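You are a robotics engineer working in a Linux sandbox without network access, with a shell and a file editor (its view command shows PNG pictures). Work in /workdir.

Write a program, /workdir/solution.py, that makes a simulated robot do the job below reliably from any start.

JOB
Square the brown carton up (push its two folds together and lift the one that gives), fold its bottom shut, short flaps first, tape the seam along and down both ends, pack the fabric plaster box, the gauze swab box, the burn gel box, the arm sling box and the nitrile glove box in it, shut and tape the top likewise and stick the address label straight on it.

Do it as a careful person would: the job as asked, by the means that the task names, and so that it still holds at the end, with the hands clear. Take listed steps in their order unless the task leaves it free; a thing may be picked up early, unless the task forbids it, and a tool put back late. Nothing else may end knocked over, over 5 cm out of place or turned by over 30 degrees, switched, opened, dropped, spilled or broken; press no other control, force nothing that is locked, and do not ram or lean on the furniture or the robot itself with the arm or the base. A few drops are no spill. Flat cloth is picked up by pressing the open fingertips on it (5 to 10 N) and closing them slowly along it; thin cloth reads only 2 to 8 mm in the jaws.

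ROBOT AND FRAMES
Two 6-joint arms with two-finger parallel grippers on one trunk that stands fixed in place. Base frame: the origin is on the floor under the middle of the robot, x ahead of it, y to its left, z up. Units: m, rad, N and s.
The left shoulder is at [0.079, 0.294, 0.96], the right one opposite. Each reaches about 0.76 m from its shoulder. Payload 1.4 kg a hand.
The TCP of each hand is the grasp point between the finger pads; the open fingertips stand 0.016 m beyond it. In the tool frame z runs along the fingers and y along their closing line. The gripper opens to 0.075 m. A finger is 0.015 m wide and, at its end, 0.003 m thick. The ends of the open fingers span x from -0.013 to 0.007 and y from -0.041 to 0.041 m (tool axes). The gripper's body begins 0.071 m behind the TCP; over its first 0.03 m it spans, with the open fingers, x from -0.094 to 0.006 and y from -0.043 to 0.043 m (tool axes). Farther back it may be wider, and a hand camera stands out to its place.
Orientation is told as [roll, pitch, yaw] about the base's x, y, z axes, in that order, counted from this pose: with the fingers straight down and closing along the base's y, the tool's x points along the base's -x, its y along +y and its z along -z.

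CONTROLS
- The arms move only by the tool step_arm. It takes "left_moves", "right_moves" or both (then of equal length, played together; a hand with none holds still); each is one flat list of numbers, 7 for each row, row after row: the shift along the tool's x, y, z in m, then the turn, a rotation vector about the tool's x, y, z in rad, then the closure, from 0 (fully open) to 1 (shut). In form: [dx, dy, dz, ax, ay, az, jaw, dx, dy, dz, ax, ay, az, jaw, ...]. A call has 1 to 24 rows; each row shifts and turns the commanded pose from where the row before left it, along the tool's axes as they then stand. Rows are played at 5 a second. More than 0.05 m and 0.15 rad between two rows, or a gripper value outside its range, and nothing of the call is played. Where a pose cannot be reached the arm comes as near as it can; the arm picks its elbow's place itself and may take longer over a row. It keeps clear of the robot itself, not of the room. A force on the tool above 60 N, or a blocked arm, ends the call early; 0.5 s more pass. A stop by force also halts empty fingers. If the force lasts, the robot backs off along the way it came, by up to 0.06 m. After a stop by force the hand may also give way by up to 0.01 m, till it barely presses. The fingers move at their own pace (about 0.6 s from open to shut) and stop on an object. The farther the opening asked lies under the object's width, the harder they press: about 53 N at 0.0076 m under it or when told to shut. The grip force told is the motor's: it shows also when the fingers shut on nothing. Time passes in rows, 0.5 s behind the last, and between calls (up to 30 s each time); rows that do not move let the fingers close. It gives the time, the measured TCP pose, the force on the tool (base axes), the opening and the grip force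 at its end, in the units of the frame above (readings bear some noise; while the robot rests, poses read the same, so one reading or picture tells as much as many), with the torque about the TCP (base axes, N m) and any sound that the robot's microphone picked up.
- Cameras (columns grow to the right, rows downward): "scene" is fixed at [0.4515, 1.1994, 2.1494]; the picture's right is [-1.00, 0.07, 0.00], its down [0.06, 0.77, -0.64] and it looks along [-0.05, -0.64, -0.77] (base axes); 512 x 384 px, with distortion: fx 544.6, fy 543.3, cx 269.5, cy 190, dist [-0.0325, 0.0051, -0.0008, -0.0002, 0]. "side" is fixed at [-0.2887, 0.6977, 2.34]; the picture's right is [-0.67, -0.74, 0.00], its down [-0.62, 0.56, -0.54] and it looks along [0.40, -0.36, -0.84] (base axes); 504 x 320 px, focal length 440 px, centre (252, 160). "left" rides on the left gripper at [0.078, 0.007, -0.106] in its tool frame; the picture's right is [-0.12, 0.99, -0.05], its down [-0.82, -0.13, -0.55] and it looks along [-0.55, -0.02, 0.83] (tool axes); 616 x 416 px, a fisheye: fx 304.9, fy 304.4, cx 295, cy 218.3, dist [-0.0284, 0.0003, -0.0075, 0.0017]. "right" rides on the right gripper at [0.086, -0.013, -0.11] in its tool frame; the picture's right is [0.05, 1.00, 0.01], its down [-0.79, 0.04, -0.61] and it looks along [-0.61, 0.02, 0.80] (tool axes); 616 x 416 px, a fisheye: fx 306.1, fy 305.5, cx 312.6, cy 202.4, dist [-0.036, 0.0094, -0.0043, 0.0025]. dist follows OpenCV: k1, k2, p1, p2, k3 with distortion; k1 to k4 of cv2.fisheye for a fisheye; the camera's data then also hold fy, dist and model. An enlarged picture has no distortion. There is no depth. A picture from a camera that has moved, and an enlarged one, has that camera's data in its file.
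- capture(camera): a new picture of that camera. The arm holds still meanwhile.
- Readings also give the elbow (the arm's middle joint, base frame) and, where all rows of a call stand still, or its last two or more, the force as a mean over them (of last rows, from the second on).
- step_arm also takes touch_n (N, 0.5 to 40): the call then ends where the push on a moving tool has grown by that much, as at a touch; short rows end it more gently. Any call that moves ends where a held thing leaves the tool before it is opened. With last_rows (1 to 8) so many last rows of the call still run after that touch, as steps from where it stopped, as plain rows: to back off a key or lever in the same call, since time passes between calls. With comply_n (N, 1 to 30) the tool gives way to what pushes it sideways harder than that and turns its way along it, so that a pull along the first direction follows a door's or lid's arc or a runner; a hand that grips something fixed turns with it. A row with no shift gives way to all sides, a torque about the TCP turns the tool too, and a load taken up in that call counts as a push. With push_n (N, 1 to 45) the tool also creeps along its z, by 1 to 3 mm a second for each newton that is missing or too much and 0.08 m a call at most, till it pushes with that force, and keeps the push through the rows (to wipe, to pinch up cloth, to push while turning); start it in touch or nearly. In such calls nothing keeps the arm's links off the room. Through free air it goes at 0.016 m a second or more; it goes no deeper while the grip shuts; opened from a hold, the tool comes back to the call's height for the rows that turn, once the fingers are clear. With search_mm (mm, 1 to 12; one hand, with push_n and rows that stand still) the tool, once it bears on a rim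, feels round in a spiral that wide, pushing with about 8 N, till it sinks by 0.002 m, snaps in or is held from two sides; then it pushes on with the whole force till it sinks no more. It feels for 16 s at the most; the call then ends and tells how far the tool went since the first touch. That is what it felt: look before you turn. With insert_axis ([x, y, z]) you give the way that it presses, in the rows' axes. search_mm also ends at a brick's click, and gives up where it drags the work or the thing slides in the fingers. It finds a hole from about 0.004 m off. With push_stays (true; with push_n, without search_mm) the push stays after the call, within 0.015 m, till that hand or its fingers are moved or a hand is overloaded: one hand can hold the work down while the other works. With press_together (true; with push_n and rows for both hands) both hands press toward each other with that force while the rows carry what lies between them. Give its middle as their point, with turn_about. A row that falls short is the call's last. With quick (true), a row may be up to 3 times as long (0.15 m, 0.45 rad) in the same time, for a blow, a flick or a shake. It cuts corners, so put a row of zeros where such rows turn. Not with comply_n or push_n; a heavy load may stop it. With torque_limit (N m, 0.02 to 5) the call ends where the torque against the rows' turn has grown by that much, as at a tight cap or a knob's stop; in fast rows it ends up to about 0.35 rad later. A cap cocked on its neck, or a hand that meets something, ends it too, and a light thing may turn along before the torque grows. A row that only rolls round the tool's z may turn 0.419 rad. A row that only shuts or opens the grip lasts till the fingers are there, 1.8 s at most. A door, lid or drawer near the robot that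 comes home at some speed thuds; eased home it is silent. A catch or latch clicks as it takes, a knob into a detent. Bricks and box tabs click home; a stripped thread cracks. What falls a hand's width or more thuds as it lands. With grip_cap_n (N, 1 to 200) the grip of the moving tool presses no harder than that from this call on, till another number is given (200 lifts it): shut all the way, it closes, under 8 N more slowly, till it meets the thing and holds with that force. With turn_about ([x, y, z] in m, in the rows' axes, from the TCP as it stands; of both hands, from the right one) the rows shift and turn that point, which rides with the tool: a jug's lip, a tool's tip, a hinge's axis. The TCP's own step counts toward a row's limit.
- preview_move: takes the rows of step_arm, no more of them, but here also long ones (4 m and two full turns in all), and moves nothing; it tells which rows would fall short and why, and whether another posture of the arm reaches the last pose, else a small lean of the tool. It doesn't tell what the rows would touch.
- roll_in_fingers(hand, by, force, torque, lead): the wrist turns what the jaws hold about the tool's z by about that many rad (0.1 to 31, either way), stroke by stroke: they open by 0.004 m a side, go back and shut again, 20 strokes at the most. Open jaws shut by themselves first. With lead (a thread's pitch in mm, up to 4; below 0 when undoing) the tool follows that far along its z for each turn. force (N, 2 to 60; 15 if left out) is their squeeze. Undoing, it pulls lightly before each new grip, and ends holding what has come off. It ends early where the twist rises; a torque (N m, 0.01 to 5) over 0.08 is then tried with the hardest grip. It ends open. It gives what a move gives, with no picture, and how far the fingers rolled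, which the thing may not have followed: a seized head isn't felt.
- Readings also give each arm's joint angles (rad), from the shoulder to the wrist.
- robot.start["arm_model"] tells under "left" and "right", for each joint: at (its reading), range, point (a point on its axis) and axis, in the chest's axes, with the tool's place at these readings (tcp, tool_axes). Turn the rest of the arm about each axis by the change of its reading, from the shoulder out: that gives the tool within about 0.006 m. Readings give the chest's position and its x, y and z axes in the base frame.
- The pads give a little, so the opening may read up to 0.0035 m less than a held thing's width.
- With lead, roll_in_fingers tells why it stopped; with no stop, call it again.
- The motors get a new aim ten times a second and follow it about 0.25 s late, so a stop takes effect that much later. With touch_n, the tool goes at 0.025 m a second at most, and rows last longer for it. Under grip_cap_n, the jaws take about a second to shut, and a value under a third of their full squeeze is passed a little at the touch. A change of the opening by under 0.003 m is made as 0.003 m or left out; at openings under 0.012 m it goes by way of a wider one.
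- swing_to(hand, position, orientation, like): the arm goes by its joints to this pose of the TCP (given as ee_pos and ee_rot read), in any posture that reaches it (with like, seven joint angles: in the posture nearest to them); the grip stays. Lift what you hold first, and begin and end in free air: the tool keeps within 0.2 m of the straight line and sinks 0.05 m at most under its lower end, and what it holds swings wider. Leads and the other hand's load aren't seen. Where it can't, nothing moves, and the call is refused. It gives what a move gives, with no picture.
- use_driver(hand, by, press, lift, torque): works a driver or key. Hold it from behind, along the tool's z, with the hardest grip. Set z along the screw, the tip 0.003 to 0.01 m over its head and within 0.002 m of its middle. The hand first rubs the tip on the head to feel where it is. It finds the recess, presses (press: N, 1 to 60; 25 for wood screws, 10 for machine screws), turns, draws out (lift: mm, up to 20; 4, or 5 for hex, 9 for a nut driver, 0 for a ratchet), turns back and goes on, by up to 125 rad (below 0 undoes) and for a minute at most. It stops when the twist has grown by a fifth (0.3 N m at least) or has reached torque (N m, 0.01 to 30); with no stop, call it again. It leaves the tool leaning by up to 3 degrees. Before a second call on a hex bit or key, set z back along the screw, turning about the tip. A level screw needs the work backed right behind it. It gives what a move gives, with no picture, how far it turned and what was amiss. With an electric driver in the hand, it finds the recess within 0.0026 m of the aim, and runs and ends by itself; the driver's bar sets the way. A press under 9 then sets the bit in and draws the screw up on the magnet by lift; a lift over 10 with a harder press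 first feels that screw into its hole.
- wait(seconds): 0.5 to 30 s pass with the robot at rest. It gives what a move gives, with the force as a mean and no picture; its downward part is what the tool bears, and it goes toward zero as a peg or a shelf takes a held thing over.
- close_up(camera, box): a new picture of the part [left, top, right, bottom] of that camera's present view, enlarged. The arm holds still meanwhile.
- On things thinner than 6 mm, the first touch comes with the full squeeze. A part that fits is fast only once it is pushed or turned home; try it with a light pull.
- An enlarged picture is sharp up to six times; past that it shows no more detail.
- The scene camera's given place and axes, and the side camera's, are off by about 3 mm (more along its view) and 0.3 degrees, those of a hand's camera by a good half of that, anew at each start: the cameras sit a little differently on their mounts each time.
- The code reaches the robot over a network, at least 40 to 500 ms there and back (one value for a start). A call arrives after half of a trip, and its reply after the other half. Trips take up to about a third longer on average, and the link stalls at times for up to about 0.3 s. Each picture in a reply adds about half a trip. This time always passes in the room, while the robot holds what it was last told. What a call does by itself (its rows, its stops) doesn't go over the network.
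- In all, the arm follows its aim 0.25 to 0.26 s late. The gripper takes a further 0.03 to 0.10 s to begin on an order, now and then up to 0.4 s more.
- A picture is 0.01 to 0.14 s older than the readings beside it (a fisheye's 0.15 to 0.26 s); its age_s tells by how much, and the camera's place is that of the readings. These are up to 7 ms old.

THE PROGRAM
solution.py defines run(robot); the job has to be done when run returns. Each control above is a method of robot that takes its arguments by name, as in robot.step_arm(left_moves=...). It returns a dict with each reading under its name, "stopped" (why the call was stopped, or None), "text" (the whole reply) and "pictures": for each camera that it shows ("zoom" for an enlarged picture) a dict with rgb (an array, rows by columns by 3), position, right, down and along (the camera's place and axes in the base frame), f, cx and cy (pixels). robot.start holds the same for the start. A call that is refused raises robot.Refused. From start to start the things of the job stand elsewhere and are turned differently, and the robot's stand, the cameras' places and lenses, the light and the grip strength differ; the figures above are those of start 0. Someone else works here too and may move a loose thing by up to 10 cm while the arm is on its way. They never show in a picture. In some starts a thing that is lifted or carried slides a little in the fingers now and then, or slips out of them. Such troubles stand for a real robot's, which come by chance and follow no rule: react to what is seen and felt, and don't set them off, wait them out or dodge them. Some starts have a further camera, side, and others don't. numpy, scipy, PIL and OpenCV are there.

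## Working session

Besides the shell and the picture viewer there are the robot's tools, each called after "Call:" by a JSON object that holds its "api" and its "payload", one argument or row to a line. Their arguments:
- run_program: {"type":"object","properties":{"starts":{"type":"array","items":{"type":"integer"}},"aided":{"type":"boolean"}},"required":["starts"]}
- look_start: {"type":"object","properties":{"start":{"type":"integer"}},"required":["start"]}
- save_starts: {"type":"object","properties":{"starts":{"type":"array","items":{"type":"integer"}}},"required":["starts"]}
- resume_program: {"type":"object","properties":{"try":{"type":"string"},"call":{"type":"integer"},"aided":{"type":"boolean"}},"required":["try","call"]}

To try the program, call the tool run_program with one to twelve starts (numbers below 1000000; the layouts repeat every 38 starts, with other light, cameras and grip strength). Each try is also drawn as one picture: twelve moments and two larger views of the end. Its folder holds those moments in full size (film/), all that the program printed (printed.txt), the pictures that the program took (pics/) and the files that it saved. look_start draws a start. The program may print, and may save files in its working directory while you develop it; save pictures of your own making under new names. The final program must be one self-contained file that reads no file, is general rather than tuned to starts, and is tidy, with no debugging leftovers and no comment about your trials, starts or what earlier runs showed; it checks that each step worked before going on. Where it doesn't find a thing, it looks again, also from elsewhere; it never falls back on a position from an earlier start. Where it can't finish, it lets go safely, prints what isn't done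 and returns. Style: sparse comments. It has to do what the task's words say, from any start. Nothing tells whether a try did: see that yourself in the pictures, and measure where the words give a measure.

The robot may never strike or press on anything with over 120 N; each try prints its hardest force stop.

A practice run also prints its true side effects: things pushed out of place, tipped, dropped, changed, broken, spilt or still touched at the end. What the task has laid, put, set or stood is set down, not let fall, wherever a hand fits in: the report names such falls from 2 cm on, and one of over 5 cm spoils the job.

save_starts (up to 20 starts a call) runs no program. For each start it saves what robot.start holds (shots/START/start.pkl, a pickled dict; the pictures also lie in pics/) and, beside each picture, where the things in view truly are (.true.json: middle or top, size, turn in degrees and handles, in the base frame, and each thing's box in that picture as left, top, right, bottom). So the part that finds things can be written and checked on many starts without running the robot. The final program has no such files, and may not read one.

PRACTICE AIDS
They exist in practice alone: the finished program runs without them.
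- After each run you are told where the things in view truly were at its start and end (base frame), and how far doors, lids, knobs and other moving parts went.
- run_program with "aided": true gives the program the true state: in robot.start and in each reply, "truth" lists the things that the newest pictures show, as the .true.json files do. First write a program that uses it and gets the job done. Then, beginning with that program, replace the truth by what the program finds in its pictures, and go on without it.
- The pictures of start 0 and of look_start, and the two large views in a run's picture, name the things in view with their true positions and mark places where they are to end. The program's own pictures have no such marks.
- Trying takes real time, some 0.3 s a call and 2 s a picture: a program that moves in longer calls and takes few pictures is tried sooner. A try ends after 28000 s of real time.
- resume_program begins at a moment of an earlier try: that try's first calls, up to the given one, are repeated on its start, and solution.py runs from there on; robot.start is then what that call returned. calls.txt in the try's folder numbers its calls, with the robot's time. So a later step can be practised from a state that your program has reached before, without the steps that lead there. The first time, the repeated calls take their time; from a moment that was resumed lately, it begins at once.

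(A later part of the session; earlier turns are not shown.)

Call:
{"api": "run_program", "payload": {
  "starts": [144,145,146,147,148,149,150,151,181],
  "aided": true
}}

```text
start 144: the program ran to its end; ended at 681 s after 443 calls; force stops 0; side effects: none; picture: runs/132_start144/film.png
truly, at the start (base frame, m): brown carton middle [0.361, -0.005, 0.746], turned -88.0 degrees; fabric plaster box middle [0.604, -0.515, 0.756], turned -148.0 degrees; brown carton inside top [0.317, -0.007, 0.823], turned -88.0 degrees; gauze swab box middle [0.336, 0.217, 0.762], turned -99.0 degrees; burn gel box middle [0.359, 0.325, 0.758], turned -162.0 degrees; arm sling box middle [0.453, 0.254, 0.758], turned -43.0 degrees; nitrile glove box middle [0.254, -0.473, 0.759], turned 69.0 degrees; address label middle [0.66, 0.171, 0.819], turned -98.0 degrees; red tape gun middle [0.393, -0.344, 0.773], turned -47.0 degrees; brown carton left bottom flap middle [0.275, 0.028, 0.753], turned to 0.0 degrees (shut 90.0, open 0.0); brown carton left wall middle [0.36, 0.03, 0.753], turned to 2.0 degrees (shut 90.0, open 0.0); brown carton front bottom flap middle [0.273, -0.008, 0.746], turned to 0.0 degrees (shut 90.0, open 0.0); brown carton left top flap middle [0.445, 0.033, 0.753], turned to 0.0 degrees (shut 90.0, open 0.0); brown carton right bottom flap middle [0.282, -0.192, 0.748], turned to -0.0 degrees (shut 90.0, open 0.0); brown carton front top flap middle [0.45, -0.002, 0.746], turned to 0.0 degrees (shut 90.0, open 0.0); brown carton right wall middle [0.367, -0.19, 0.748], turned to 2.0 degrees (shut 90.0, open 0.0)
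truly, at the end (base frame, m): brown carton middle [0.451, 0.002, 0.745], turned 134.0 degrees; fabric plaster box middle [0.604, -0.515, 0.756], turned -148.0 degrees; brown carton inside top [0.483, 0.033, 0.822], turned 134.0 degrees; gauze swab box middle [0.337, 0.236, 0.762], turned -99.0 degrees; burn gel box middle [0.359, 0.325, 0.758], turned -162.0 degrees; arm sling box middle [0.453, 0.254, 0.758], turned -43.0 degrees; nitrile glove box middle [0.254, -0.473, 0.759], turned 69.0 degrees; address label middle [0.66, 0.171, 0.819], turned -98.0 degrees; red tape gun middle [0.38, -0.497, 0.773], turned 47.0 degrees
truly, parts that move: brown carton left bottom flap turns from 90 (shut) to 0 (open) degrees: 0 at the start, 0 to 139.7 on the way, 86.9 at the end; brown carton left wall turns from 90 (shut) to 0 (open) degrees: 2 at the start, 2 to 135 on the way, 89.9 at the end; brown carton front bottom flap turns from 90 (shut) to 0 (open) degrees: 0 at the start, -5.5 to 90.3 on the way, 53.2 at the end; brown carton left top flap turns from 90 (shut) to 0 (open) degrees: 0 at the start, -0.2 to 0 on the way, -0.2 at the end; brown carton right bottom flap turns from 90 (shut) to 0 (open) degrees: -0 at the start, -0.1 to 135.3 on the way, 86.8 at the end; brown carton front top flap turns from 90 (shut) to 0 (open) degrees: 0 at the start, 0 to 9 on the way, 7.9 at the end; brown carton right wall turns from 90 (shut) to 0 (open) degrees: 2 at the start, 2 to 135 on the way, 89.9 at the end; brown carton back bottom flap turns from 90 (shut) to 0 (open) degrees: 0 at the start, -29.7 to 68.1 on the way, 36 at the end
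trouble: a short flap does not stay folded
  200 fold_short_flaps:59<persist:29
trouble: the tape does not take
  354 lay_strip:176<tape_seam:197<persist:29
trouble: there is no room to take hold of the far flap
  400 draw_again:175<tape_seam:196<persist:29
trouble: there is no room to take hold of the far flap
  413 draw_again:175<tape_seam:196<persist:29
trouble: there is no room to take hold of the far flap
  425 draw_again:175<tape_seam:196<persist:29
trouble: there is no room to take hold of the far flap
  437 draw_again:175<tape_seam:196<persist:29
FAILED tape the bottom 443 there is no room to take hold of the far flap draw_again:175<tape_seam:196<persist:29

start 145: the program ran to its end; ended at 1882 s after 1082 calls; force stops 0; side effects: none; picture: runs/132_start145/film.png
truly, at the start (base frame, m): brown carton middle [0.48, 0.177, 0.752], turned -83.0 degrees; fabric plaster box middle [0.592, -0.289, 0.762], turned -1.0 degrees; brown carton inside top [0.436, 0.171, 0.828], turned -83.0 degrees; gauze swab box middle [0.469, 0.503, 0.768], turned -131.0 degrees; burn gel box middle [0.501, 0.318, 0.764], turned 4.0 degrees; arm sling box middle [0.37, 0.416, 0.764], turned -10.0 degrees; nitrile glove box middle [0.579, -0.37, 0.765], turned 35.0 degrees; address label middle [0.576, 0.435, 0.825], turned -83.0 degrees; brown carton back bottom flap middle [0.411, 0.017, 0.761], turned to 0.0 degrees (shut 90.0, open 0.0); brown carton left bottom flap middle [0.392, 0.201, 0.758], turned to 0.0 degrees (shut 90.0, open 0.0); brown carton front bottom flap middle [0.392, 0.166, 0.752], turned to 0.0 degrees (shut 90.0, open 0.0); brown carton left wall middle [0.476, 0.212, 0.758], turned to 2.0 degrees (shut 90.0, open 0.0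); brown carton back wall middle [0.499, 0.028, 0.761], turned to 178.0 degrees (shut 90.0, open 0.0); brown carton left top flap middle [0.56, 0.222, 0.758], turned to 0.0 degrees (shut 90.0, open 0.0); brown carton front top flap middle [0.569, 0.188, 0.752], turned to 0.0 degrees (shut 90.0, open 0.0); brown carton back top flap middle [0.587, 0.039, 0.761], turned to 0.0 degrees (shut 90.0, open 0.0)
truly, at the end (base frame, m): brown carton middle [0.505, 0.142, 0.802], turned -37.0 degrees; brown carton inside top [0.459, 0.081, 0.758], turned -37.0 degrees; gauze swab box middle [0.497, 0.058, 0.804], turned -53.0 degrees; burn gel box middle [0.49, 0.027, 0.771], turned 133.0 degrees; arm sling box middle [0.415, 0.092, 0.771], turned 132.0 degrees; nitrile glove box middle [0.526, 0.083, 0.772], turned 145.0 degrees; address label middle [0.486, 0.111, 0.855], turned -126.0 degrees; brown carton left wall middle [0.372, 0.145, 0.802], turned to 87.7 degrees (shut 90.0, open 0.0)
truly, parts that move: brown carton back bottom flap turns from 90 (shut) to 0 (open) degrees: 0 at the start, -9 to 90.3 on the way, 90 at the end; brown carton left bottom flap turns from 90 (shut) to 0 (open) degrees: 0 at the start, 0 to 146.2 on the way, 89.7 at the end; brown carton front bottom flap turns from 90 (shut) to 0 (open) degrees: 0 at the start, 0 to 90.3 on the way, 90 at the end; brown carton left wall turns from 90 (shut) to 0 (open) degrees: 2 at the start, 2 to 135 on the way, 87.7 at the end; brown carton back wall turns from 90 (shut) to 0 (open) degrees: 178 at the start, 45 to 178 on the way, 92.3 at the end; brown carton left top flap turns from 90 (shut) to 0 (open) degrees: 0 at the start, -0.4 to 145.7 on the way, 89.9 at the end; brown carton front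 top flap turns from 90 (shut) to 0 (open) degrees: 0 at the start, -1.1 to 90.3 on the way, 90.2 at the end; brown carton back top flap turns from 90 (shut) to 0 (open) degrees: 0 at the start, -6.4 to 90.3 on the way, 90.1 at the end
trouble: the fabric plaster box is no longer where it was
  596 confirm:181<take:48<fetch:173<bring:181<pack_one:60<persist:29
DONE 1082 calls 2151 s 341 MB

start 146: the program ran to its end; ended at 1842 s after 975 calls; force stops 0; side effects: none; picture: runs/132_start146/film.png
truly, at the start (base frame, m): fabric plaster box middle [0.321, 0.238, 0.746], turned 151.0 degrees; brown carton inside top [0.4, 0.008, 0.812], turned -91.0 degrees; gauze swab box middle [0.421, 0.144, 0.752], turned -178.0 degrees; burn gel box middle [0.509, -0.506, 0.748], turned -30.0 degrees; arm sling box middle [0.437, 0.343, 0.748], turned -160.0 degrees; nitrile glove box middle [0.317, -0.474, 0.749], turned 75.0 degrees; address label middle [0.573, 0.251, 0.809], turned -91.0 degrees; brown carton left bottom flap middle [0.36, 0.043, 0.742], turned to 0.0 degrees (shut 90.0, open 0.0); brown carton front bottom flap middle [0.356, 0.008, 0.736], turned to 0.0 degrees (shut 90.0, open 0.0); brown carton left wall middle [0.445, 0.042, 0.742], turned to 2.0 degrees (shut 90.0, open 0.0); brown carton left top flap middle [0.53, 0.042, 0.742], turned to 0.0 degrees (shut 90.0, open 0.0); brown carton front top flap middle [0.533, 0.006, 0.736], turned to 0.0 degrees (shut 90.0, open 0.0); brown carton back bottom flap middle [0.354, -0.142, 0.745], turned to 0.0 degrees (shut 90.0, open 0.0); red tape gun middle [0.462, -0.334, 0.763], turned -16.0 degrees; brown carton back wall middle [0.443, -0.143, 0.745], turned to 178.0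 degrees (shut 90.0, open 0.0); brown carton right bottom flap middle [0.357, -0.177, 0.738], turned to -0.0 degrees (shut 90.0, open 0.0)
truly, at the end (base frame, m): brown carton middle [0.496, -0.037, 0.786], turned -44.0 degrees; fabric plaster box middle [0.395, -0.074, 0.753], turned -59.0 degrees; brown carton inside top [0.443, -0.093, 0.742], turned -44.0 degrees; gauze swab box middle [0.456, -0.143, 0.759], turned -53.0 degrees; burn gel box middle [0.432, -0.029, 0.755], turned 126.0 degrees; arm sling box middle [0.415, -0.065, 0.782], turned -46.0 degrees; nitrile glove box middle [0.512, -0.098, 0.756], turned 144.0 degrees; address label middle [0.422, -0.12, 0.839], turned -134.0 degrees; red tape gun middle [0.459, -0.333, 0.763], turned -16.0 degrees
truly, parts that move: brown carton left bottom flap turns from 90 (shut) to 0 (open) degrees: 0 at the start, 0 to 151.9 on the way, 89.7 at the end; brown carton front bottom flap turns from 90 (shut) to 0 (open) degrees: 0 at the start, -0.9 to 90.4 on the way, 90 at the end; brown carton left wall turns from 90 (shut) to 0 (open) degrees: 2 at the start, 2 to 135 on the way, 88 at the end; brown carton left top flap turns from 90 (shut) to 0 (open) degrees: 0 at the start, 0 to 116.9 on the way, 89.9 at the end; brown carton front top flap turns from 90 (shut) to 0 (open) degrees: 0 at the start, -2.4 to 90.3 on the way, 90.2 at the end; brown carton back bottom flap turns from 90 (shut) to 0 (open) degrees: 0 at the start, -16.5 to 90.4 on the way, 90 at the end; brown carton back wall turns from 90 (shut) to 0 (open) degrees: 178 at the start, 45 to 178 on the way, 92 at the end; brown carton right bottom flap turns from 90 (shut) to 0 (open) degrees: -0 at the start, -0 to 151.7 on the way, 89.7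 at the end
DONE 975 calls 2114 s 332 MB

start 147: the program ran to its end; ended at 1534 s after 967 calls; force stops 0; side effects: none; picture: runs/132_start147/film.png
truly, at the start (base frame, m): brown carton middle [0.418, -0.03, 0.749], turned -96.0 degrees; fabric plaster box middle [0.413, 0.238, 0.76], turned 52.0 degrees; brown carton inside top [0.374, -0.025, 0.826], turned -96.0 degrees; gauze swab box middle [0.488, -0.535, 0.766], turned -67.0 degrees; burn gel box middle [0.501, 0.316, 0.762], turned 159.0 degrees; arm sling box middle [0.512, 0.19, 0.762], turned -2.0 degrees; nitrile glove box middle [0.262, -0.494, 0.763], turned 91.0 degrees; address label middle [0.638, 0.149, 0.822], turned -68.0 degrees; red tape gun middle [0.407, -0.371, 0.776], turned -9.0 degrees; brown carton right bottom flap middle [0.315, -0.205, 0.752], turned to -0.0 degrees (shut 90.0, open 0.0); brown carton right wall middle [0.4, -0.214, 0.752], turned to 2.0 degrees (shut 90.0, open 0.0); brown carton back bottom flap middle [0.315, -0.17, 0.758], turned to 0.0 degrees (shut 90.0, open 0.0); brown carton back wall middle [0.403, -0.179, 0.758], turned to 178.0 degrees (shut 90.0, open 0.0); brown carton back top flap middle [0.492, -0.188, 0.758], turned to 0.0 degrees (shut 90.0, open 0.0)
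truly, at the end (base frame, m): brown carton middle [0.456, 0.136, 0.8], turned -18.0 degrees; address label middle [0.638, 0.149, 0.822], turned -68.0 degrees; red tape gun middle [0.373, -0.472, 0.776], turned 46.0 degrees
truly, parts that move: brown carton right bottom flap turns from 90 (shut) to 0 (open) degrees: -0 at the start, -0.1 to 131.7 on the way, 89.8 at the end; brown carton right wall turns from 90 (shut) to 0 (open) degrees: 2 at the start, 2 to 135 on the way, 88.4 at the end; brown carton back bottom flap turns from 90 (shut) to 0 (open) degrees: 0 at the start, -12.1 to 90.3 on the way, 90 at the end; brown carton back wall turns from 90 (shut) to 0 (open) degrees: 178 at the start, 45 to 178 on the way, 91.6 at the end; brown carton back top flap turns from 90 (shut) to 0 (open) degrees: 0 at the start, -6.9 to 90.3 on the way, 90.2 at the end; brown carton front bottom flap turns from 90 (shut) to 0 (open) degrees: 0 at the start, 0 to 90.3 on the way, 90 at the end; brown carton left bottom flap turns from 90 (shut) to 0 (open) degrees: 0 at the start, 0 to 147.3 on the way, 89.7 at the end; brown carton left wall turns from 90 (shut) to 0 (open) degrees: 2 at the start, 2 to 135 on the way, 88.4 at the end
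trouble: there is no room to take the label
  905 plan_label:32<take_label:38<persist:29
trouble: there is no room to take the label
  920 plan_label:32<take_label:38<persist:29
trouble: there is no room to take the label
  934 plan_label:32<take_label:38<persist:29
trouble: there is no room to take the label
  947 plan_label:32<take_label:38<persist:29
trouble: there is no room to take the label
  961 plan_label:32<take_label:38<persist:29
FAILED stick the label on 967 there is no room to take the label plan_label:32<take_label:38<persist:29

start 148: the program ran to its end; ended at 1843 s after 1138 calls; force stops 0; side effects: none; picture: runs/132_start148/film.png
truly, at the start (base frame, m): brown carton middle [0.406, 0.084, 0.736], turned -85.0 degrees; fabric plaster box middle [0.75, -0.346, 0.746], turned -9.0 degrees; brown carton inside top [0.362, 0.079, 0.812], turned -85.0 degrees; gauze swab box middle [0.455, -0.437, 0.751], turned -19.0 degrees; burn gel box middle [0.454, 0.268, 0.747], turned 48.0 degrees; arm sling box middle [0.394, 0.366, 0.747], turned 168.0 degrees; nitrile glove box middle [0.284, 0.417, 0.748], turned 6.0 degrees; address label middle [0.515, 0.399, 0.808], turned -84.0 degrees; brown carton left bottom flap middle [0.318, 0.111, 0.742], turned to 0.0 degrees (shut 90.0, open 0.0); brown carton left wall middle [0.403, 0.118, 0.742], turned to 2.0 degrees (shut 90.0, open 0.0); brown carton front bottom flap middle [0.318, 0.075, 0.736], turned to 0.0 degrees (shut 90.0, open 0.0); brown carton left top flap middle [0.488, 0.126, 0.742], turned to 0.0 degrees (shut 90.0, open 0.0); brown carton front top flap middle [0.495, 0.092, 0.736], turned to 0.0 degrees (shut 90.0, open 0.0); label feeder middle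 [0.55, 0.402, 0.771], turned -84.0 degrees; brown carton back bottom flap middle [0.332, -0.074, 0.744], turned to 0.0 degrees (shut 90.0, open 0.0); brown carton back wall middle [0.42, -0.066, 0.744], turned to 178.0 degrees (shut 90.0, open 0.0)
truly, at the end (base frame, m): fabric plaster box middle [0.396, -0.023, 0.753], turned 131.0 degrees; brown carton inside top [0.442, -0.032, 0.741], turned -40.0 degrees; gauze swab box middle [0.448, 0.027, 0.758], turned 139.0 degrees; burn gel box middle [0.469, -0.089, 0.754], turned 130.0 degrees; arm sling box middle [0.415, -0.012, 0.784], turned -54.0 degrees; nitrile glove box middle [0.508, -0.03, 0.755], turned 139.0 degrees; address label middle [0.471, -0.005, 0.838], turned -130.0 degrees
truly, parts that move: brown carton left bottom flap turns from 90 (shut) to 0 (open) degrees: 0 at the start, 0 to 150 on the way, 89.7 at the end; brown carton left wall turns from 90 (shut) to 0 (open) degrees: 2 at the start, 2 to 135 on the way, 87.5 at the end; brown carton front bottom flap turns from 90 (shut) to 0 (open) degrees: 0 at the start, -1.5 to 90.3 on the way, 90 at the end; brown carton left top flap turns from 90 (shut) to 0 (open) degrees: 0 at the start, -1.5 to 111.2 on the way, 89.9 at the end; brown carton front top flap turns from 90 (shut) to 0 (open) degrees: 0 at the start, -1.3 to 90.3 on the way, 90.2 at the end; brown carton back bottom flap turns from 90 (shut) to 0 (open) degrees: 0 at the start, -15.7 to 90.3 on the way, 90 at the end; brown carton back wall turns from 90 (shut) to 0 (open) degrees: 178 at the start, 45 to 178 on the way, 92.5 at the end; brown carton right bottom flap turns from 90 (shut) to 0 (open) degrees: -0 at the start, -0 to 138.4 on the way, 89.8 at the end
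DONE 1138 calls 2143 s 344 MB

start 149: the program ran to its end; ended at 1825 s after 1066 calls; force stops 0; side effects: none; picture: runs/132_start149/film.png
truly, at the start (base frame, m): brown carton middle [0.508, 0.161, 0.75], turned -75.0 degrees; fabric plaster box middle [0.508, -0.338, 0.761], turned -114.0 degrees; brown carton inside top [0.465, 0.149, 0.827], turned -75.0 degrees; gauze swab box middle [0.424, 0.501, 0.766], turned 15.0 degrees; burn gel box middle [0.625, -0.316, 0.763], turned -109.0 degrees; arm sling box middle [0.577, 0.506, 0.763], turned 18.0 degrees; nitrile glove box middle [0.45, 0.351, 0.764], turned 92.0 degrees; address label middle [0.667, 0.426, 0.823], turned -89.0 degrees; brown carton left bottom flap middle [0.417, 0.173, 0.756], turned to 0.0 degrees (shut 90.0, open 0.0); brown carton left wall middle [0.499, 0.195, 0.756], turned to 2.0 degrees (shut 90.0, open 0.0); brown carton front bottom flap middle [0.422, 0.138, 0.75], turned to 0.0 degrees (shut 90.0, open 0.0); brown carton left top flap middle [0.581, 0.217, 0.756], turned to 0.0 degrees (shut 90.0, open 0.0); brown carton front top flap middle [0.594, 0.184, 0.75], turned to 0.0 degrees (shut 90.0, open 0.0); label feeder middle [0.702, 0.427, 0.786], turned -89.0 degrees; brown carton back bottom flap middle [0.461, -0.007, 0.759], turned to 0.0 degrees (shut 90.0, open 0.0); brown carton back wall middle [0.547, 0.016, 0.759], turned to 178.0 degrees (shut 90.0, open 0.0)
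truly, at the end (base frame, m): brown carton middle [0.618, 0.147, 0.801], turned -50.0 degrees; fabric plaster box middle [0.556, 0.164, 0.768], turned -57.0 degrees; brown carton inside top [0.559, 0.098, 0.756], turned -50.0 degrees; gauze swab box middle [0.589, 0.069, 0.804], turned 113.0 degrees; burn gel box middle [0.623, 0.082, 0.77], turned -52.0 degrees; arm sling box middle [0.519, 0.114, 0.77], turned 122.0 degrees; nitrile glove box middle [0.572, 0.037, 0.771], turned -58.0 degrees; address label middle [0.592, 0.121, 0.853], turned -139.0 degrees
truly, parts that move: brown carton left bottom flap turns from 90 (shut) to 0 (open) degrees: 0 at the start, 0 to 147 on the way, 89.7 at the end; brown carton left wall turns from 90 (shut) to 0 (open) degrees: 2 at the start, 2 to 135 on the way, 87.7 at the end; brown carton front bottom flap turns from 90 (shut) to 0 (open) degrees: 0 at the start, -0.3 to 90.3 on the way, 90 at the end; brown carton left top flap turns from 90 (shut) to 0 (open) degrees: 0 at the start, 0 to 141.7 on the way, 89.9 at the end; brown carton front top flap turns from 90 (shut) to 0 (open) degrees: 0 at the start, -0.5 to 90.3 on the way, 90.2 at the end; brown carton back bottom flap turns from 90 (shut) to 0 (open) degrees: 0 at the start, -7.9 to 90.4 on the way, 90 at the end; brown carton back wall turns from 90 (shut) to 0 (open) degrees: 178 at the start, 45 to 178 on the way, 92.3 at the end; brown carton right bottom flap turns from 90 (shut) to 0 (open) degrees: -0 at the start, -0 to 154.3 on the way, 89.7 at the end
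DONE 1066 calls 2107 s 351 MB

start 150: the program ran to its end; ended at 2502 s after 1340 calls; force stops 0; side effects: none; picture: runs/132_start150/film.png
truly, at the start (base frame, m): brown carton middle [0.477, 0.045, 0.746], turned -96.0 degrees; fabric plaster box middle [0.436, 0.368, 0.756], turned -91.0 degrees; brown carton inside top [0.433, 0.05, 0.823], turned -96.0 degrees; gauze swab box middle [0.595, 0.281, 0.762], turned 157.0 degrees; burn gel box middle [0.487, -0.476, 0.758], turned 37.0 degrees; arm sling box middle [0.417, 0.236, 0.758], turned -175.0 degrees; nitrile glove box middle [0.638, -0.485, 0.759], turned 24.0 degrees; address label middle [0.736, 0.262, 0.819], turned -88.0 degrees; red tape gun middle [0.564, -0.317, 0.773], turned 2.0 degrees; brown carton right bottom flap middle [0.374, -0.13, 0.748], turned to -0.0 degrees (shut 90.0, open 0.0); brown carton right wall middle [0.458, -0.139, 0.748], turned to 2.0 degrees (shut 90.0, open 0.0); brown carton back bottom flap middle [0.373, -0.095, 0.755], turned to 0.0 degrees (shut 90.0, open 0.0); brown carton back wall middle [0.462, -0.104, 0.755], turned to 178.0 degrees (shut 90.0, open 0.0)
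truly, at the end (base frame, m): brown carton middle [0.534, 0.063, 0.796], turned -31.0 degrees; address label middle [0.477, -0.039, 0.849], turned -121.0 degrees
truly, parts that move: brown carton right bottom flap turns from 90 (shut) to 0 (open) degrees: -0 at the start, -0 to 141.1 on the way, 89.7 at the end; brown carton right wall turns from 90 (shut) to 0 (open) degrees: 2 at the start, 2 to 135 on the way, 87.7 at the end; brown carton back bottom flap turns from 90 (shut) to 0 (open) degrees: 0 at the start, -9.6 to 90.3 on the way, 90 at the end; brown carton back wall turns from 90 (shut) to 0 (open) degrees: 178 at the start, 45 to 178 on the way, 92.3 at the end; brown carton left bottom flap turns from 90 (shut) to 0 (open) degrees: 0 at the start, 0 to 140 on the way, 89.7 at the end; brown carton front bottom flap turns from 90 (shut) to 0 (open) degrees: 0 at the start, 0 to 90.3 on the way, 90 at the end; brown carton left wall turns from 90 (shut) to 0 (open) degrees: 2 at the start, 2 to 135 on the way, 87.7 at the end; brown carton left top flap turns from 90 (shut) to 0 (open) degrees: 0 at the start, -0.2 to 134.9 on the way, 89.9 at the end
trouble: the carton gives way to the roller
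  371 press:105<roll:114<lay_strip:185<tape_seam:197<persist:29
trouble: the fabric plaster box has slipped out of the fingers
  639 travel:149<hover:176<lay:76<bring:182<pack_one:60<persist:29
trouble: the fabric plaster box has slipped out of the fingers
  678 travel:149<hover:176<lay:76<bring:182<pack_one:60<persist:29
trouble: a move was stopped: stopped in row 10 (right hand): the held thing left the tool; the commanded pose is now the measured one
  1082 play:222<travel:149<lay_strip:169<tape_seam:197<persist:29
DONE 1340 calls 2712 s 344 MB

start 151: the program ran to its end; ended at 2327 s after 1370 calls; force stops 0; side effects: none; picture: runs/132_start151/film.png
truly, at the start (base frame, m): brown carton middle [0.316, 0.093, 0.737], turned -88.0 degrees; fabric plaster box middle [0.387, 0.286, 0.747], turned -150.0 degrees; brown carton inside top [0.272, 0.091, 0.813], turned -88.0 degrees; gauze swab box middle [0.361, 0.372, 0.753], turned 14.0 degrees; burn gel box middle [0.239, 0.376, 0.749], turned -152.0 degrees; arm sling box middle [0.375, -0.427, 0.749], turned 53.0 degrees; nitrile glove box middle [0.674, -0.32, 0.75], turned -170.0 degrees; address label middle [0.498, 0.38, 0.809], turned -83.0 degrees; brown carton back bottom flap middle [0.232, -0.06, 0.745], turned to 0.0 degrees (shut 90.0, open 0.0); brown carton back wall middle [0.321, -0.057, 0.745], turned to 178.0 degrees (shut 90.0, open 0.0); brown carton front bottom flap middle [0.228, 0.09, 0.737], turned to 0.0 degrees (shut 90.0, open 0.0); brown carton back top flap middle [0.41, -0.054, 0.745], turned to 0.0 degrees (shut 90.0, open 0.0); brown carton left wall middle [0.315, 0.128, 0.743], turned to 2.0 degrees (shut 90.0, open 0.0); brown carton left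 bottom flap middle [0.23, 0.126, 0.743], turned to 0.0 degrees (shut 90.0, open 0.0); brown carton left top flap middle [0.4, 0.131, 0.743], turned to 0.0 degrees (shut 90.0, open 0.0); brown carton front top flap middle [0.405, 0.096, 0.737], turned to 0.0 degrees (shut 90.0, open 0.0)
truly, at the end (base frame, m): brown carton middle [0.437, 0.099, 0.787], turned -98.0 degrees; brown carton inside top [0.361, 0.11, 0.742], turned -98.0 degrees; address label middle [0.4, 0.102, 0.839], turned 172.0 degrees; brown carton left wall middle [0.375, 0.218, 0.787], turned to 88.2 degrees (shut 90.0, open 0.0); brown carton left top flap middle [0.371, 0.181, 0.834], turned to 89.8 degrees (shut 90.0, open 0.0); label feeder middle [0.532, 0.384, 0.772], turned -83.0 degrees
truly, parts that move: brown carton back bottom flap turns from 90 (shut) to 0 (open) degrees: 0 at the start, -34 to 90.3 on the way, 90 at the end; brown carton back wall turns from 90 (shut) to 0 (open) degrees: 178 at the start, 45 to 178 on the way, 91.8 at the end; brown carton front bottom flap turns from 90 (shut) to 0 (open) degrees: 0 at the start, -8.5 to 90.3 on the way, 90 at the end; brown carton back top flap turns from 90 (shut) to 0 (open) degrees: 0 at the start, -9.4 to 90.3 on the way, 90.1 at the end; brown carton left wall turns from 90 (shut) to 0 (open) degrees: 2 at the start, 2 to 135 on the way, 88.2 at the end; brown carton left bottom flap turns from 90 (shut) to 0 (open) degrees: 0 at the start, 0 to 136.8 on the way, 89.7 at the end; brown carton left top flap turns from 90 (shut) to 0 (open) degrees: 0 at the start, -0.1 to 107.6 on the way, 89.8 at the end; brown carton front top flap turns from 90 (shut) to 0 (open) degrees: 0 at the start, -1.5 to 90.3 on the way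, 90.1 at the end
trouble: the arm sling box has slipped out of the fingers
  75 withdraw:187<take:56<relay:139<put_aside:164<passes:89<make_room:113<p
trouble: a flap was not gripped
  244 pinch_card:201<stand_up:189<stand:223<persist:29
trouble: the tape gun has slipped out of the fingers
  420 take:55<fetch:173<lay_strip:168<tape_seam:197<persist:29
trouble: the carton gives way to the roller
  490 press:105<roll:114<lay_strip:179<tape_seam:197<persist:29
trouble: the tape gun is no longer where it was
  523 confirm:181<take:48<fetch:173<lay_strip:168<tape_seam:197<persist:29
trouble: the fabric plaster box has slipped out of the fingers
  863 travel:149<hover:176<lay:76<relay:139<put_aside:164<fetch:175<bring:18
trouble: the tape gun is no longer where it was
  1105 confirm:181<take:48<fetch:173<lay_strip:168<tape_seam:197<persist:29
DONE 1370 calls 2666 s 384 MB

start 181: the program ran to its end; ended at 1871 s after 1099 calls; force stops 0; side effects: none; picture: runs/132_start181/film.png
truly, at the start (base frame, m): brown carton middle [0.449, 0.21, 0.734], turned -76.0 degrees; fabric plaster box middle [0.286, 0.416, 0.745], turned -41.0 degrees; brown carton inside top [0.406, 0.199, 0.81], turned -76.0 degrees; gauze swab box middle [0.723, -0.242, 0.751], turned 139.0 degrees; burn gel box middle [0.344, 0.506, 0.747], turned -7.0 degrees; arm sling box middle [0.463, -0.291, 0.747], turned -99.0 degrees; nitrile glove box middle [0.435, 0.386, 0.748], turned -13.0 degrees; address label middle [0.513, 0.478, 0.807], turned -76.0 degrees; brown carton back bottom flap middle [0.399, 0.043, 0.743], turned to 0.0 degrees (shut 90.0, open 0.0); brown carton back wall middle [0.485, 0.064, 0.743], turned to 178.0 degrees (shut 90.0, open 0.0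); brown carton front bottom flap middle [0.363, 0.188, 0.734], turned to 0.0 degrees (shut 90.0, open 0.0); brown carton left bottom flap middle [0.358, 0.223, 0.74], turned to 0.0 degrees (shut 90.0, open 0.0); brown carton left wall middle [0.441, 0.244, 0.74], turned to 2.0 degrees (shut 90.0, open 0.0); brown carton back top flap middle [0.571, 0.086, 0.743], turned to 0.0 degrees (shut 90.0, open 0.0); red tape gun middle [0.554, -0.133, 0.761], turned 18.0 degrees; brown carton front top flap middle [0.535, 0.231, 0.734], turned to 0.0 degrees (shut 90.0, open 0.0)
truly, at the end (base frame, m): brown carton middle [0.447, 0.13, 0.784], turned -45.0 degrees; address label middle [0.513, 0.478, 0.807], turned -76.0 degrees; red tape gun middle [0.448, -0.308, 0.761], turned -60.0 degrees; brown carton left top flap middle [0.327, 0.142, 0.865], turned to 26.8 degrees (shut 90.0, open 0.0); brown carton left wall middle [0.314, 0.154, 0.784], turned to 88.8 degrees (shut 90.0, open 0.0); label feeder middle [0.547, 0.486, 0.769], turned -76.0 degrees
truly, parts that move: brown carton back bottom flap turns from 90 (shut) to 0 (open) degrees: 0 at the start, -11.6 to 90.3 on the way, 90 at the end; brown carton back wall turns from 90 (shut) to 0 (open) degrees: 178 at the start, 45 to 178 on the way, 91.2 at the end; brown carton front bottom flap turns from 90 (shut) to 0 (open) degrees: 0 at the start, -1.1 to 90.3 on the way, 90 at the end; brown carton left bottom flap turns from 90 (shut) to 0 (open) degrees: 0 at the start, 0 to 147.9 on the way, 89.7 at the end; brown carton left wall turns from 90 (shut) to 0 (open) degrees: 2 at the start, 2 to 135 on the way, 88.8 at the end; brown carton back top flap turns from 90 (shut) to 0 (open) degrees: 0 at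 the start, -7.1 to 138.2 on the way, 87.5 at the end; brown carton front top flap turns from 90 (shut) to 0 (open) degrees: 0 at the start, -1.8 to 0.4 on the way, -1.3 at the end; brown carton left top flap turns from 90 (shut) to 0 (open) degrees: 0 at the start, -1.4 to 61.2 on the way, 26.8 at the end
trouble: a pose was out of reach
  607 play:225<reach:181<take:49<relay:139<put_aside:164<fetch:175<bring:181
trouble: a short flap does not stay folded
  852 fold_short_flaps:59<persist:29
trouble: a short flap does not stay folded
  904 fold_short_flaps:59<persist:29
trouble: a short flap does not stay folded
  957 fold_short_flaps:59<persist:29
trouble: a short flap does not stay folded
  1039 fold_short_flaps:59<persist:29
trouble: a short flap does not stay folded
  1093 fold_short_flaps:59<persist:29
FAILED fold the top's short flaps 1099 a short flap does not stay folded fold_short_flaps:59<persist:29
```

```bash
cd /workdir && cat src/65_flaps.py; grep -v " SQ " runs/132_start144/log.txt | sed -n '/== 5/,$p' | cut -c1-170 | head -50
```

```text
# ---------------------------------------------------------------- flaps

SHANK = vec(-0.008, 0, -0.004)
STRADDLE = 0.06
SHORT_FOLDS = rad(np.r_[-10:126:15, 135])
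FAR_FOLDS, NEAR_FOLDS = rad(vec(0, 15, 30, 45, 55, 63, 70)), rad(np.arange(0, 91, 10))


def dipped(direction, dip):
    return direction * np.cos(dip) - Z * np.sin(dip)


def short_flap_way(hand, mouth, room, neighbours):
    """Aims that fold a short flap far past flat, since it springs back. The fingers straddle its edge, so that a pad bears on it."""
    name = mouth.left if hand.side > 0 else mouth.right
    folds = SHORT_FOLDS + min(mouth.fold(name), 0) * (SHORT_FOLDS < 0)
    flaps, inward = [mouth.folded(fold).flap(name, mouth.end)[0] for fold in folds], -mouth.folded(FLAT).wall(name)[0][:3, 1]
    dips, leans, twists = np.array(list(product(np.arange(0.6, 2.2, 0.15), np.arange(-1.05, 1.06, 0.15), np.arange(-2, 3) / 4))).T
    axes = turn(Z, twists) @ turn(inward, leans) @ turn(np.cross(Z, inward), dips) @ aim(inward, np.cross(Z, inward))
    holds = touching((0, 0, 0), axes, (0, -STRADDLE / 2, 0.016))[:, None] @ pose(axes=turn(Z, (0, np.pi)))
    stations = []
    for flap, fold, neighbour in zip(flaps, folds, neighbours):
        tip_first = (dips < max(fold, 1.4)) & (axes[:, :, 2] @ flap[:3, 1] < -np.cos(1.1 + max(1.2 - fold, 0)))
        spot = at(flap, (0, CARD / 2, np.interp(fold, (1.3, 2.1), (0.062, 0.044)))) - 0.012 * mouth.out
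        T = shifted(holds[tip_first & (np.abs(twists) <= max(fold / 2, 0))].reshape(-1, 4, 4), spot)
        stations.append((T, [*room, *TRUNK, neighbour, *eased(mouth.folded(fold).blocks(), 0.008)]))
    way = feasible(*best_way(hand, stations, STRADDLE), "fold the short flaps")
    return [Aim(T, STRADDLE, -3.5 * (fold > 0) * flap[:3, 1]) for T, flap, fold in zip(way, flaps, folds)]


def short_flap_ways(rig, mouth, room):
    left, right = rig.hands
    left_half = Block(pose(mouth.place(0.1, 0, 0.25), aim(Z, mouth.along)), (0.2, 0.28, 0.42))
    way = short_flap_way(right, mouth, room, [left_half] * len(SHORT_FOLDS))
    return {left: short_flap_way(left, mouth, room, [right.obstacle(goal.T, STRADDLE) for goal in way]), right: way}


def fold_short_flaps(rig, bench):
    """Both at once, so that the carton stays put."""
    mouth = Mouth(bench.carton)
    ways = short_flap_ways(rig, mouth, bench.room(Carton))
    for hand, way in ways.items():
        hover(rig, hand, way[0].T, bench.room(), STRADDLE, way=Z)
    seen = bench.confirm(mouth.carton).T @ inv(mouth.carton.T)
    for hand in rig.hands:
        ways[hand] = [replace(goal, T=seen @ goal.T) for goal in ways[hand]]
        reach(rig, hand, ways[hand][0].T, bench.room(), STRADDLE, way=Z)
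    rig.lead({hand: way[1:] for hand, way in ways.items()}, 3)
    rig.call("wait", seconds=10)
    rig.move({hand: [goal.T for goal in way[:3:-1]] for hand, way in ways.items()}, 0.06)
    bench.note(mouth.folded(1.3))
    for hand in rig.hands:
        withdraw(rig, hand, bench.room())
    stand_clear(rig, bench)
    bench.find(mouth.folded(1.35), mouth.folded(0.7), spread=mouth.doubt(0.01, 0.14))
    if min(bench.gauge(mouth.flaps("left", "right"))) < 0.9:
        raise Failed("a short flap does not stay folded")


def edge_way(hand, mouth, folds, obstacles, askew=0.36):
    """Aims that bear the near flap down with the fingers lying across its edge."""
    stations = []
    for fold in folds:
        carton = mouth.folded(FLAT, fold, 0.8)
        edge = at(carton.flap(mouth.near, mouth.end)[0], FLAP * Z)
        T = touching(edge + 0.05 * Z, facing(dipped(mouth.out, max(fold - 0.7, 0)), askew), SHANK)
        for _ in range(8):
            T = shifted(T, -clearance(placed(T, tool_balls(0)), [carton.panels()[mouth.near, mouth.end]])[:, None] * Z)
        stations.append((T, obstacles + TRUNK + carton.blocks(*mouth.flaps(mouth.near), slack=0.01)))
    way = feasible(*best_way(hand, stations, 0, room=0.01), "fold the near flap")
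    leans = np.maximum(0.38 - folds / 3, 0)
    forces = np.minimum(0.35, folds - folds[0]) / (FLAP * np.sin(folds + leans))
    return [Aim(T, 0, force * dipped(mouth.out, FLAT - lean), SHANK) for T, lean, force in zip(way, leans, forces)]


def over_short_flaps(mouth, up):
    """The right hand's pose with its tips over one short flap, its heel over the other and its wrist away from the far flap."""
    axes = turn(mouth.along, rad(-10)) @ turn(Z, rad(-9)) @ aim(dipped(mouth.along, rad(51)), Z)
    return touching(mouth.place(0.06, -0.005, up), axes, (-0.006, 0, 0.016))


def far_holds(mouth, flap):
    return pinches(at(flap, 0.058 * Z) + 0.095 * mouth.along, flap[:3, 1], 0.06)


def far_flap_way(rig, mouth, room):
    """Poses of the left hand as it folds the far flap in a pinch, beside the right hand."""
    left, right = rig.hands
    folds = np.maximum(FAR_FOLDS, mouth.fold(mouth.far))
    swept = [mouth.folded(FLAT, 0, fold).panels()[mouth.far, mouth.end] for fold in FAR_FOLDS[:3]]
    holding = np.array([over_short_flaps(mouth, up) for up in (-0.007, 0.05)])
    feasible(None, unease(right, holding, room + TRUNK + swept, 0).max(), "hold the short flaps")
    flaps = mouth.carton.flap(mouth.far, mouth.end, folds)[0]
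    holds = inv(flaps[0]) @ far_holds(mouth, flaps[0])
    costs = np.array([unease(left, flap @ holds, [*room, *TRUNK, right.obstacle(over_short_flaps(mouth, 0.07 * (fold > 0.8)), 0),
                                                  *mouth.folded(1.8, 0, fold).blocks(*mouth.flaps(mouth.far))], CARD)
                      for flap, fold in zip(flaps, folds)])
    k = np.argmin(costs[:5].sum(axis=0) + np.minimum(costs[5:], 8).sum(axis=0))
    return feasible(flaps @ holds[k], costs[:5, k].max(), "take hold of the far flap")[costs[:, k] < 100]


def check_flaps(rig, mouth, room):
    """Raises NoRoom unless the flaps can be folded where the carton stands. Returns the left hand's hold on the far flap."""
    wedged = Mouth(Mouth(mouth.folded(FLAT)).folded(0, 0, 0))
    hold = far_flap_way(rig, wedged, room)[3]
    edge_way(rig.right, wedged, NEAR_FOLDS[::3], room + [rig.left.obstacle(hold, CARD)])
    short_flap_ways(rig, Mouth(mouth.folded(0, 0, 0)), room)
    return hold


def fold_near_flap(rig, bench, way):
    """The left hand bears the far flap down on the short flaps, so that they let the near flap pass."""
    left, right = rig.hands
    mouth = Mouth(bench.carton)
    plan = right, mouth, NEAR_FOLDS, bench.room(Carton) + [left.obstacle()]
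    aims = edge_way(*plan) if passes(edge_way, *plan) else edge_way(*plan, 0.6)
    aims += aims[-1:]
    reach(rig, right, shifted(aims[0].T, 0.012 * Z), bench.room(), 0, way=Z)
    rig.go(left, *[Aim(T, 0, -5 * Z) for T in way], speed=0.05, spin=0.3)
    holds = [way[-1]] * 4 + [between(way[-1], way[0], 0.5)] + [way[0]] * len(aims)
    rig.lead({right: aims, left: [Aim(T, 0, -4 * Z - goal.push * (0.6, 0.6, 0)) for T, goal in zip(holds, aims)]}, 3)
    rig.go(left, way[0])
    rig.call("wait", seconds=4)
    rig.go(right, *[goal.T for goal in aims[:3:-1]], shifted(aims[4].T, 0.03 * Z), speed=0.05)
    folded = bench.note(mouth.folded(FLAT, 0.85, 0.8))
    make_way(rig, right, bench.room() + mouth.carton.blocks())
    bench.note(bench.glance(folded, spread=mouth.doubt(0.006, 0.1)) or folded)
    return bench.gauge(mouth.flaps(mouth.near))[0] > 0.45


def fold_long_flaps(rig, bench, ground):
    """The right hand keeps the short flaps down till the far flap has passed over them. Then the carton is drawn to a level frame."""
    left, right = rig.hands
    mouth = Mouth(bench.carton)
    way = far_flap_way(rig, mouth, bench.room(Carton))
    hover(rig, left, way[0], bench.room(), 0.05)
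    bench.confirm(mouth.carton)
    reach(rig, left, way[0], bench.room(), 0.05)
    pinch_card(rig, left)
    if max(mouth.fold(mouth.near), mouth.fold(mouth.far)) < 0.5:
        reach(rig, right, over_short_flaps(mouth, 0.035), bench.room(), 0, way=Z)
        rig.go(right, Aim(over_short_flaps(mouth, -0.007), 0, -1.5 * Z), speed=0.04)
    rig.go(left, *[Aim(T, 0, -3 * Z) for T in way[1:4]], speed=0.05, spin=0.3)
    begun = bench.note(mouth.folded(FLAT, mouth.fold(mouth.near), 0.8))
    withdraw(rig, right, bench.room(), way=Z)
    bench.note(bench.glance(begun, spread=mouth.doubt(0.005, 0.08)) or begun)
    if mouth.fold(mouth.near) < 0.45 and not any(fold_near_flap(rig, bench, way[3:]) for _ in range(2)):
        raise Failed("the near flap does not stay folded")
    draw_along(rig, bench, ground, 0.58 * FAR_FOLDS[len(way) - 1])


def draw_along(rig, bench, ground, far):
    """Draw the carton to a level frame by its far flap and let that spring back to an angle."""
    mouth, left = Mouth(bench.carton), rig.left
    drag = between(mouth.ground(), ground, np.linspace(0.2, 1, 5)) @ inv(mouth.ground()) @ left.T
    rig.go(left, *drag[left.joints(drag)[1] > 0.02], speed=0.06, spin=0.3)
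    rig.settle(left, 0.003)
    rig.grip(left, 0.025)
    mouth = Mouth(mouth.moved_to(ground))
    bench.note(mouth.folded(1.45, 0.85, far))
    withdraw(rig, left, bench.room())
    stand_clear(rig, bench)
    bench.find(bench.carton, spread=mouth.doubt(0.009, 0.14))
    if min(bench.gauge(mouth.flaps(mouth.near, mouth.far))) < 0.35:
        raise Failed("a long flap does not stay folded")


def draw_again(rig, bench, ground):
    mouth, left, room = Mouth(bench.carton), rig.left, bench.room(Carton) + TRUNK
    holds = far_holds(mouth, mouth.carton.flap(mouth.far, mouth.end)[0])
    costs = unease(left, holds, room + mouth.carton.blocks(*mouth.flaps(mouth.far)), 0.03)
    costs += unease(left, ground @ inv(mouth.ground()) @ holds, room, CARD)
    hold = feasible(holds[costs.argmin()], costs.min(), "take hold of the far flap")
    hover(rig, left, hold, bench.room(), 0.03)
    bench.confirm(mouth.carton)
    reach(rig, left, hold, bench.room(), 0.03)
    pinch_card(rig, left)
    draw_along(rig, bench, ground, mouth.fold(mouth.far))
== 5 fold the bottom's short flaps call 164 t=257 real 514 cpu 81
173 SEE carton confirm:179<fold_short_flaps:46 scri 52/97 d 1,2,0/0 sh=87 bb=-11 ERR -4,0,2/0 sh87 
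198 SEE carton fold_short_flaps:57 scri 51/77 d 7,1,-1/-1 sh=87 bb=-11 fb=-3 lb=45 rb=49 ERR -4,-2,1/0 sh87 
200 GAUGE fold_short_flaps:58 lb=45(44) rb=49(48)
200 TROUBLE a short flap does not stay folded fold_short_flaps:59<persist:29
208 SEE carton review:202 scsi 57/68 d 0,1,0/0 sh=87 bb=-12 fb=-3 lb=45 rb=48 ft=7 ERR -4,-1,2/0 sh87 
210 GAUGE review:204 fb=-3(-1?) rb=48(48?) bb=-12(-12) lb=45(44)
219 SEE carton confirm:179<fold_short_flaps:46 scle 53/69 d 0,1,0/0 sh=87 bb=-11 fb=-2 lb=45 rb=48 ft=7 ERR -4,0,1/0 sh87 
244 SEE carton fold_short_flaps:57 scsi 58/85 d 2,-1,0/1 sh=88 bb=-11 fb=-3 lb=84 rb=81 ft=7 ERR -4,-1,2/0 sh88 
246 GAUGE fold_short_flaps:58 lb=84(84) rb=81(81)
== 6 fold the bottom's long flaps call 246 t=390 real 632 cpu 93
252 SEE carton confirm:179<fold_long_flaps:139 scsile 55/85 d 0,0,0/0 sh=88 bb=-10 fb=-2 lb=84 rb=81 ft=7 ERR -4,-1,2/0 sh88 
265 SEE carton fold_long_flaps:148 scsi 48/85 d 1,0,0/0 sh=88 bb=-12 fb=45 lb=88 rb=90 ft=8 ERR -4,-1,1/0 sh88 rb=84
285 SEE carton fold_near_flap:129<<genexpr>:149 scle 48/71 d -1,3,1/-1 sh=89 bb=53 fb=43 lb=87 rb=85 ft=8 ERR -2,2,2/-1 sh88 bb=31
287 GAUGE fold_near_flap:130 bb=33(31)
295 SEE carton draw_along:165<fold_long_flaps:151 sc 65/86 d -1,0,0/1 sh=88 bb=31 fb=36 lb=85 rb=85 ft=8 ERR -3,2,2/0 sh88 
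296 GAUGE draw_along:166 bb=31(31) fb=36(39)
== 7 tape the bottom call 296 t=483 real 735 cpu 98
302 SEE tape gu confirm:179<take:48 risc 62/84 d 5,0,0/1 ERR [-2 -1  2]/0 tilt0
313 SEE tape gu see_held:194<lay_strip:171 sc 48/4 d 1,-1,2/0 ERR [-3 -1 -1]/5 tilt90
321 SEE carton confirm:179<hold_long_flaps:148 scle 65/84 d -1,-2,-1/0 sh=88 bb=32 fb=37 lb=85 rb=85 ft=8 ERR -3,0,1/0 sh88 
331 SEE carton hold_long_flaps:151<lay_strip:172 scle 53/84 d -10,-12,-1/1 sh=88 bb=90 fb=89 lb=90 rb=89 ft=8 ERR -3,-1,2/1 sh89 bb=36
354 roll 0 False 22 calls off [ 5 -4  0]
354 TROUBLE the tape does not take lay_strip:176<tape_seam:197<persist:29
363 SEE tape gu see_held:194<lay:77 sc 64/71 d 1,0,-1/0 ERR [-5 -1  1]/-1 tilt0
377 MISS carton review:202 scri 19/22 d -16,22,0/4 sh=85 bb=91 fb=91 lb=89 rb=90 ft=7
383 MISS carton seek:169<find:175 scsi 28/56 d 0,0,-1/0 sh=89 bb=92 fb=93 lb=90 rb=90 ft=8
394 SEE carton seek:169<find:175 scle 47/83 d 0,0,0/0 sh=90 bb=90 fb=86 lb=91 rb=88 ft=2 ERR -5,-1,1/0 sh89 ft=7 bb=36
396 GAUGE review:204 fb=47(53?) rb=95(86) bb=37(36) lb=91(86?)
400 TROUBLE there is no room to take hold of the far flap draw_again:175<tape_seam:196<persist:29
409 SEE carton review:202 scsi 54/55 d 2,2,-1/0 sh=90 bb=37 fb=48 lb=87 rb=92 ft=2
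413 TROUBLE there is no room to take hold of the far flap draw_again:175<tape_seam:196<persist:29
421 SEE carton review:202 scsi 55/51 d 0,0,0/0 sh=90 bb=36 fb=48 lb=87 rb=87 ft=2
425 TROUBLE there is no room to take hold of the far flap draw_again:175<tape_seam:196<persist:29
433 SEE carton review:202 scsi 55/48 d 0,0,0/0 sh=90 bb=36 fb=48 lb=87 rb=86 ft=2
437 TROUBLE there is no room to take hold of the far flap draw_again:175<tape_seam:196<persist:29
FAILED there is no room to take hold of the far flap draw_again:175<tape_seam:196<persist:29 edge_way:72 x3 [36,-13,35 36,-17,25 38,-9,25] far_flap_way:101 x4 [36,-8,45 3
```

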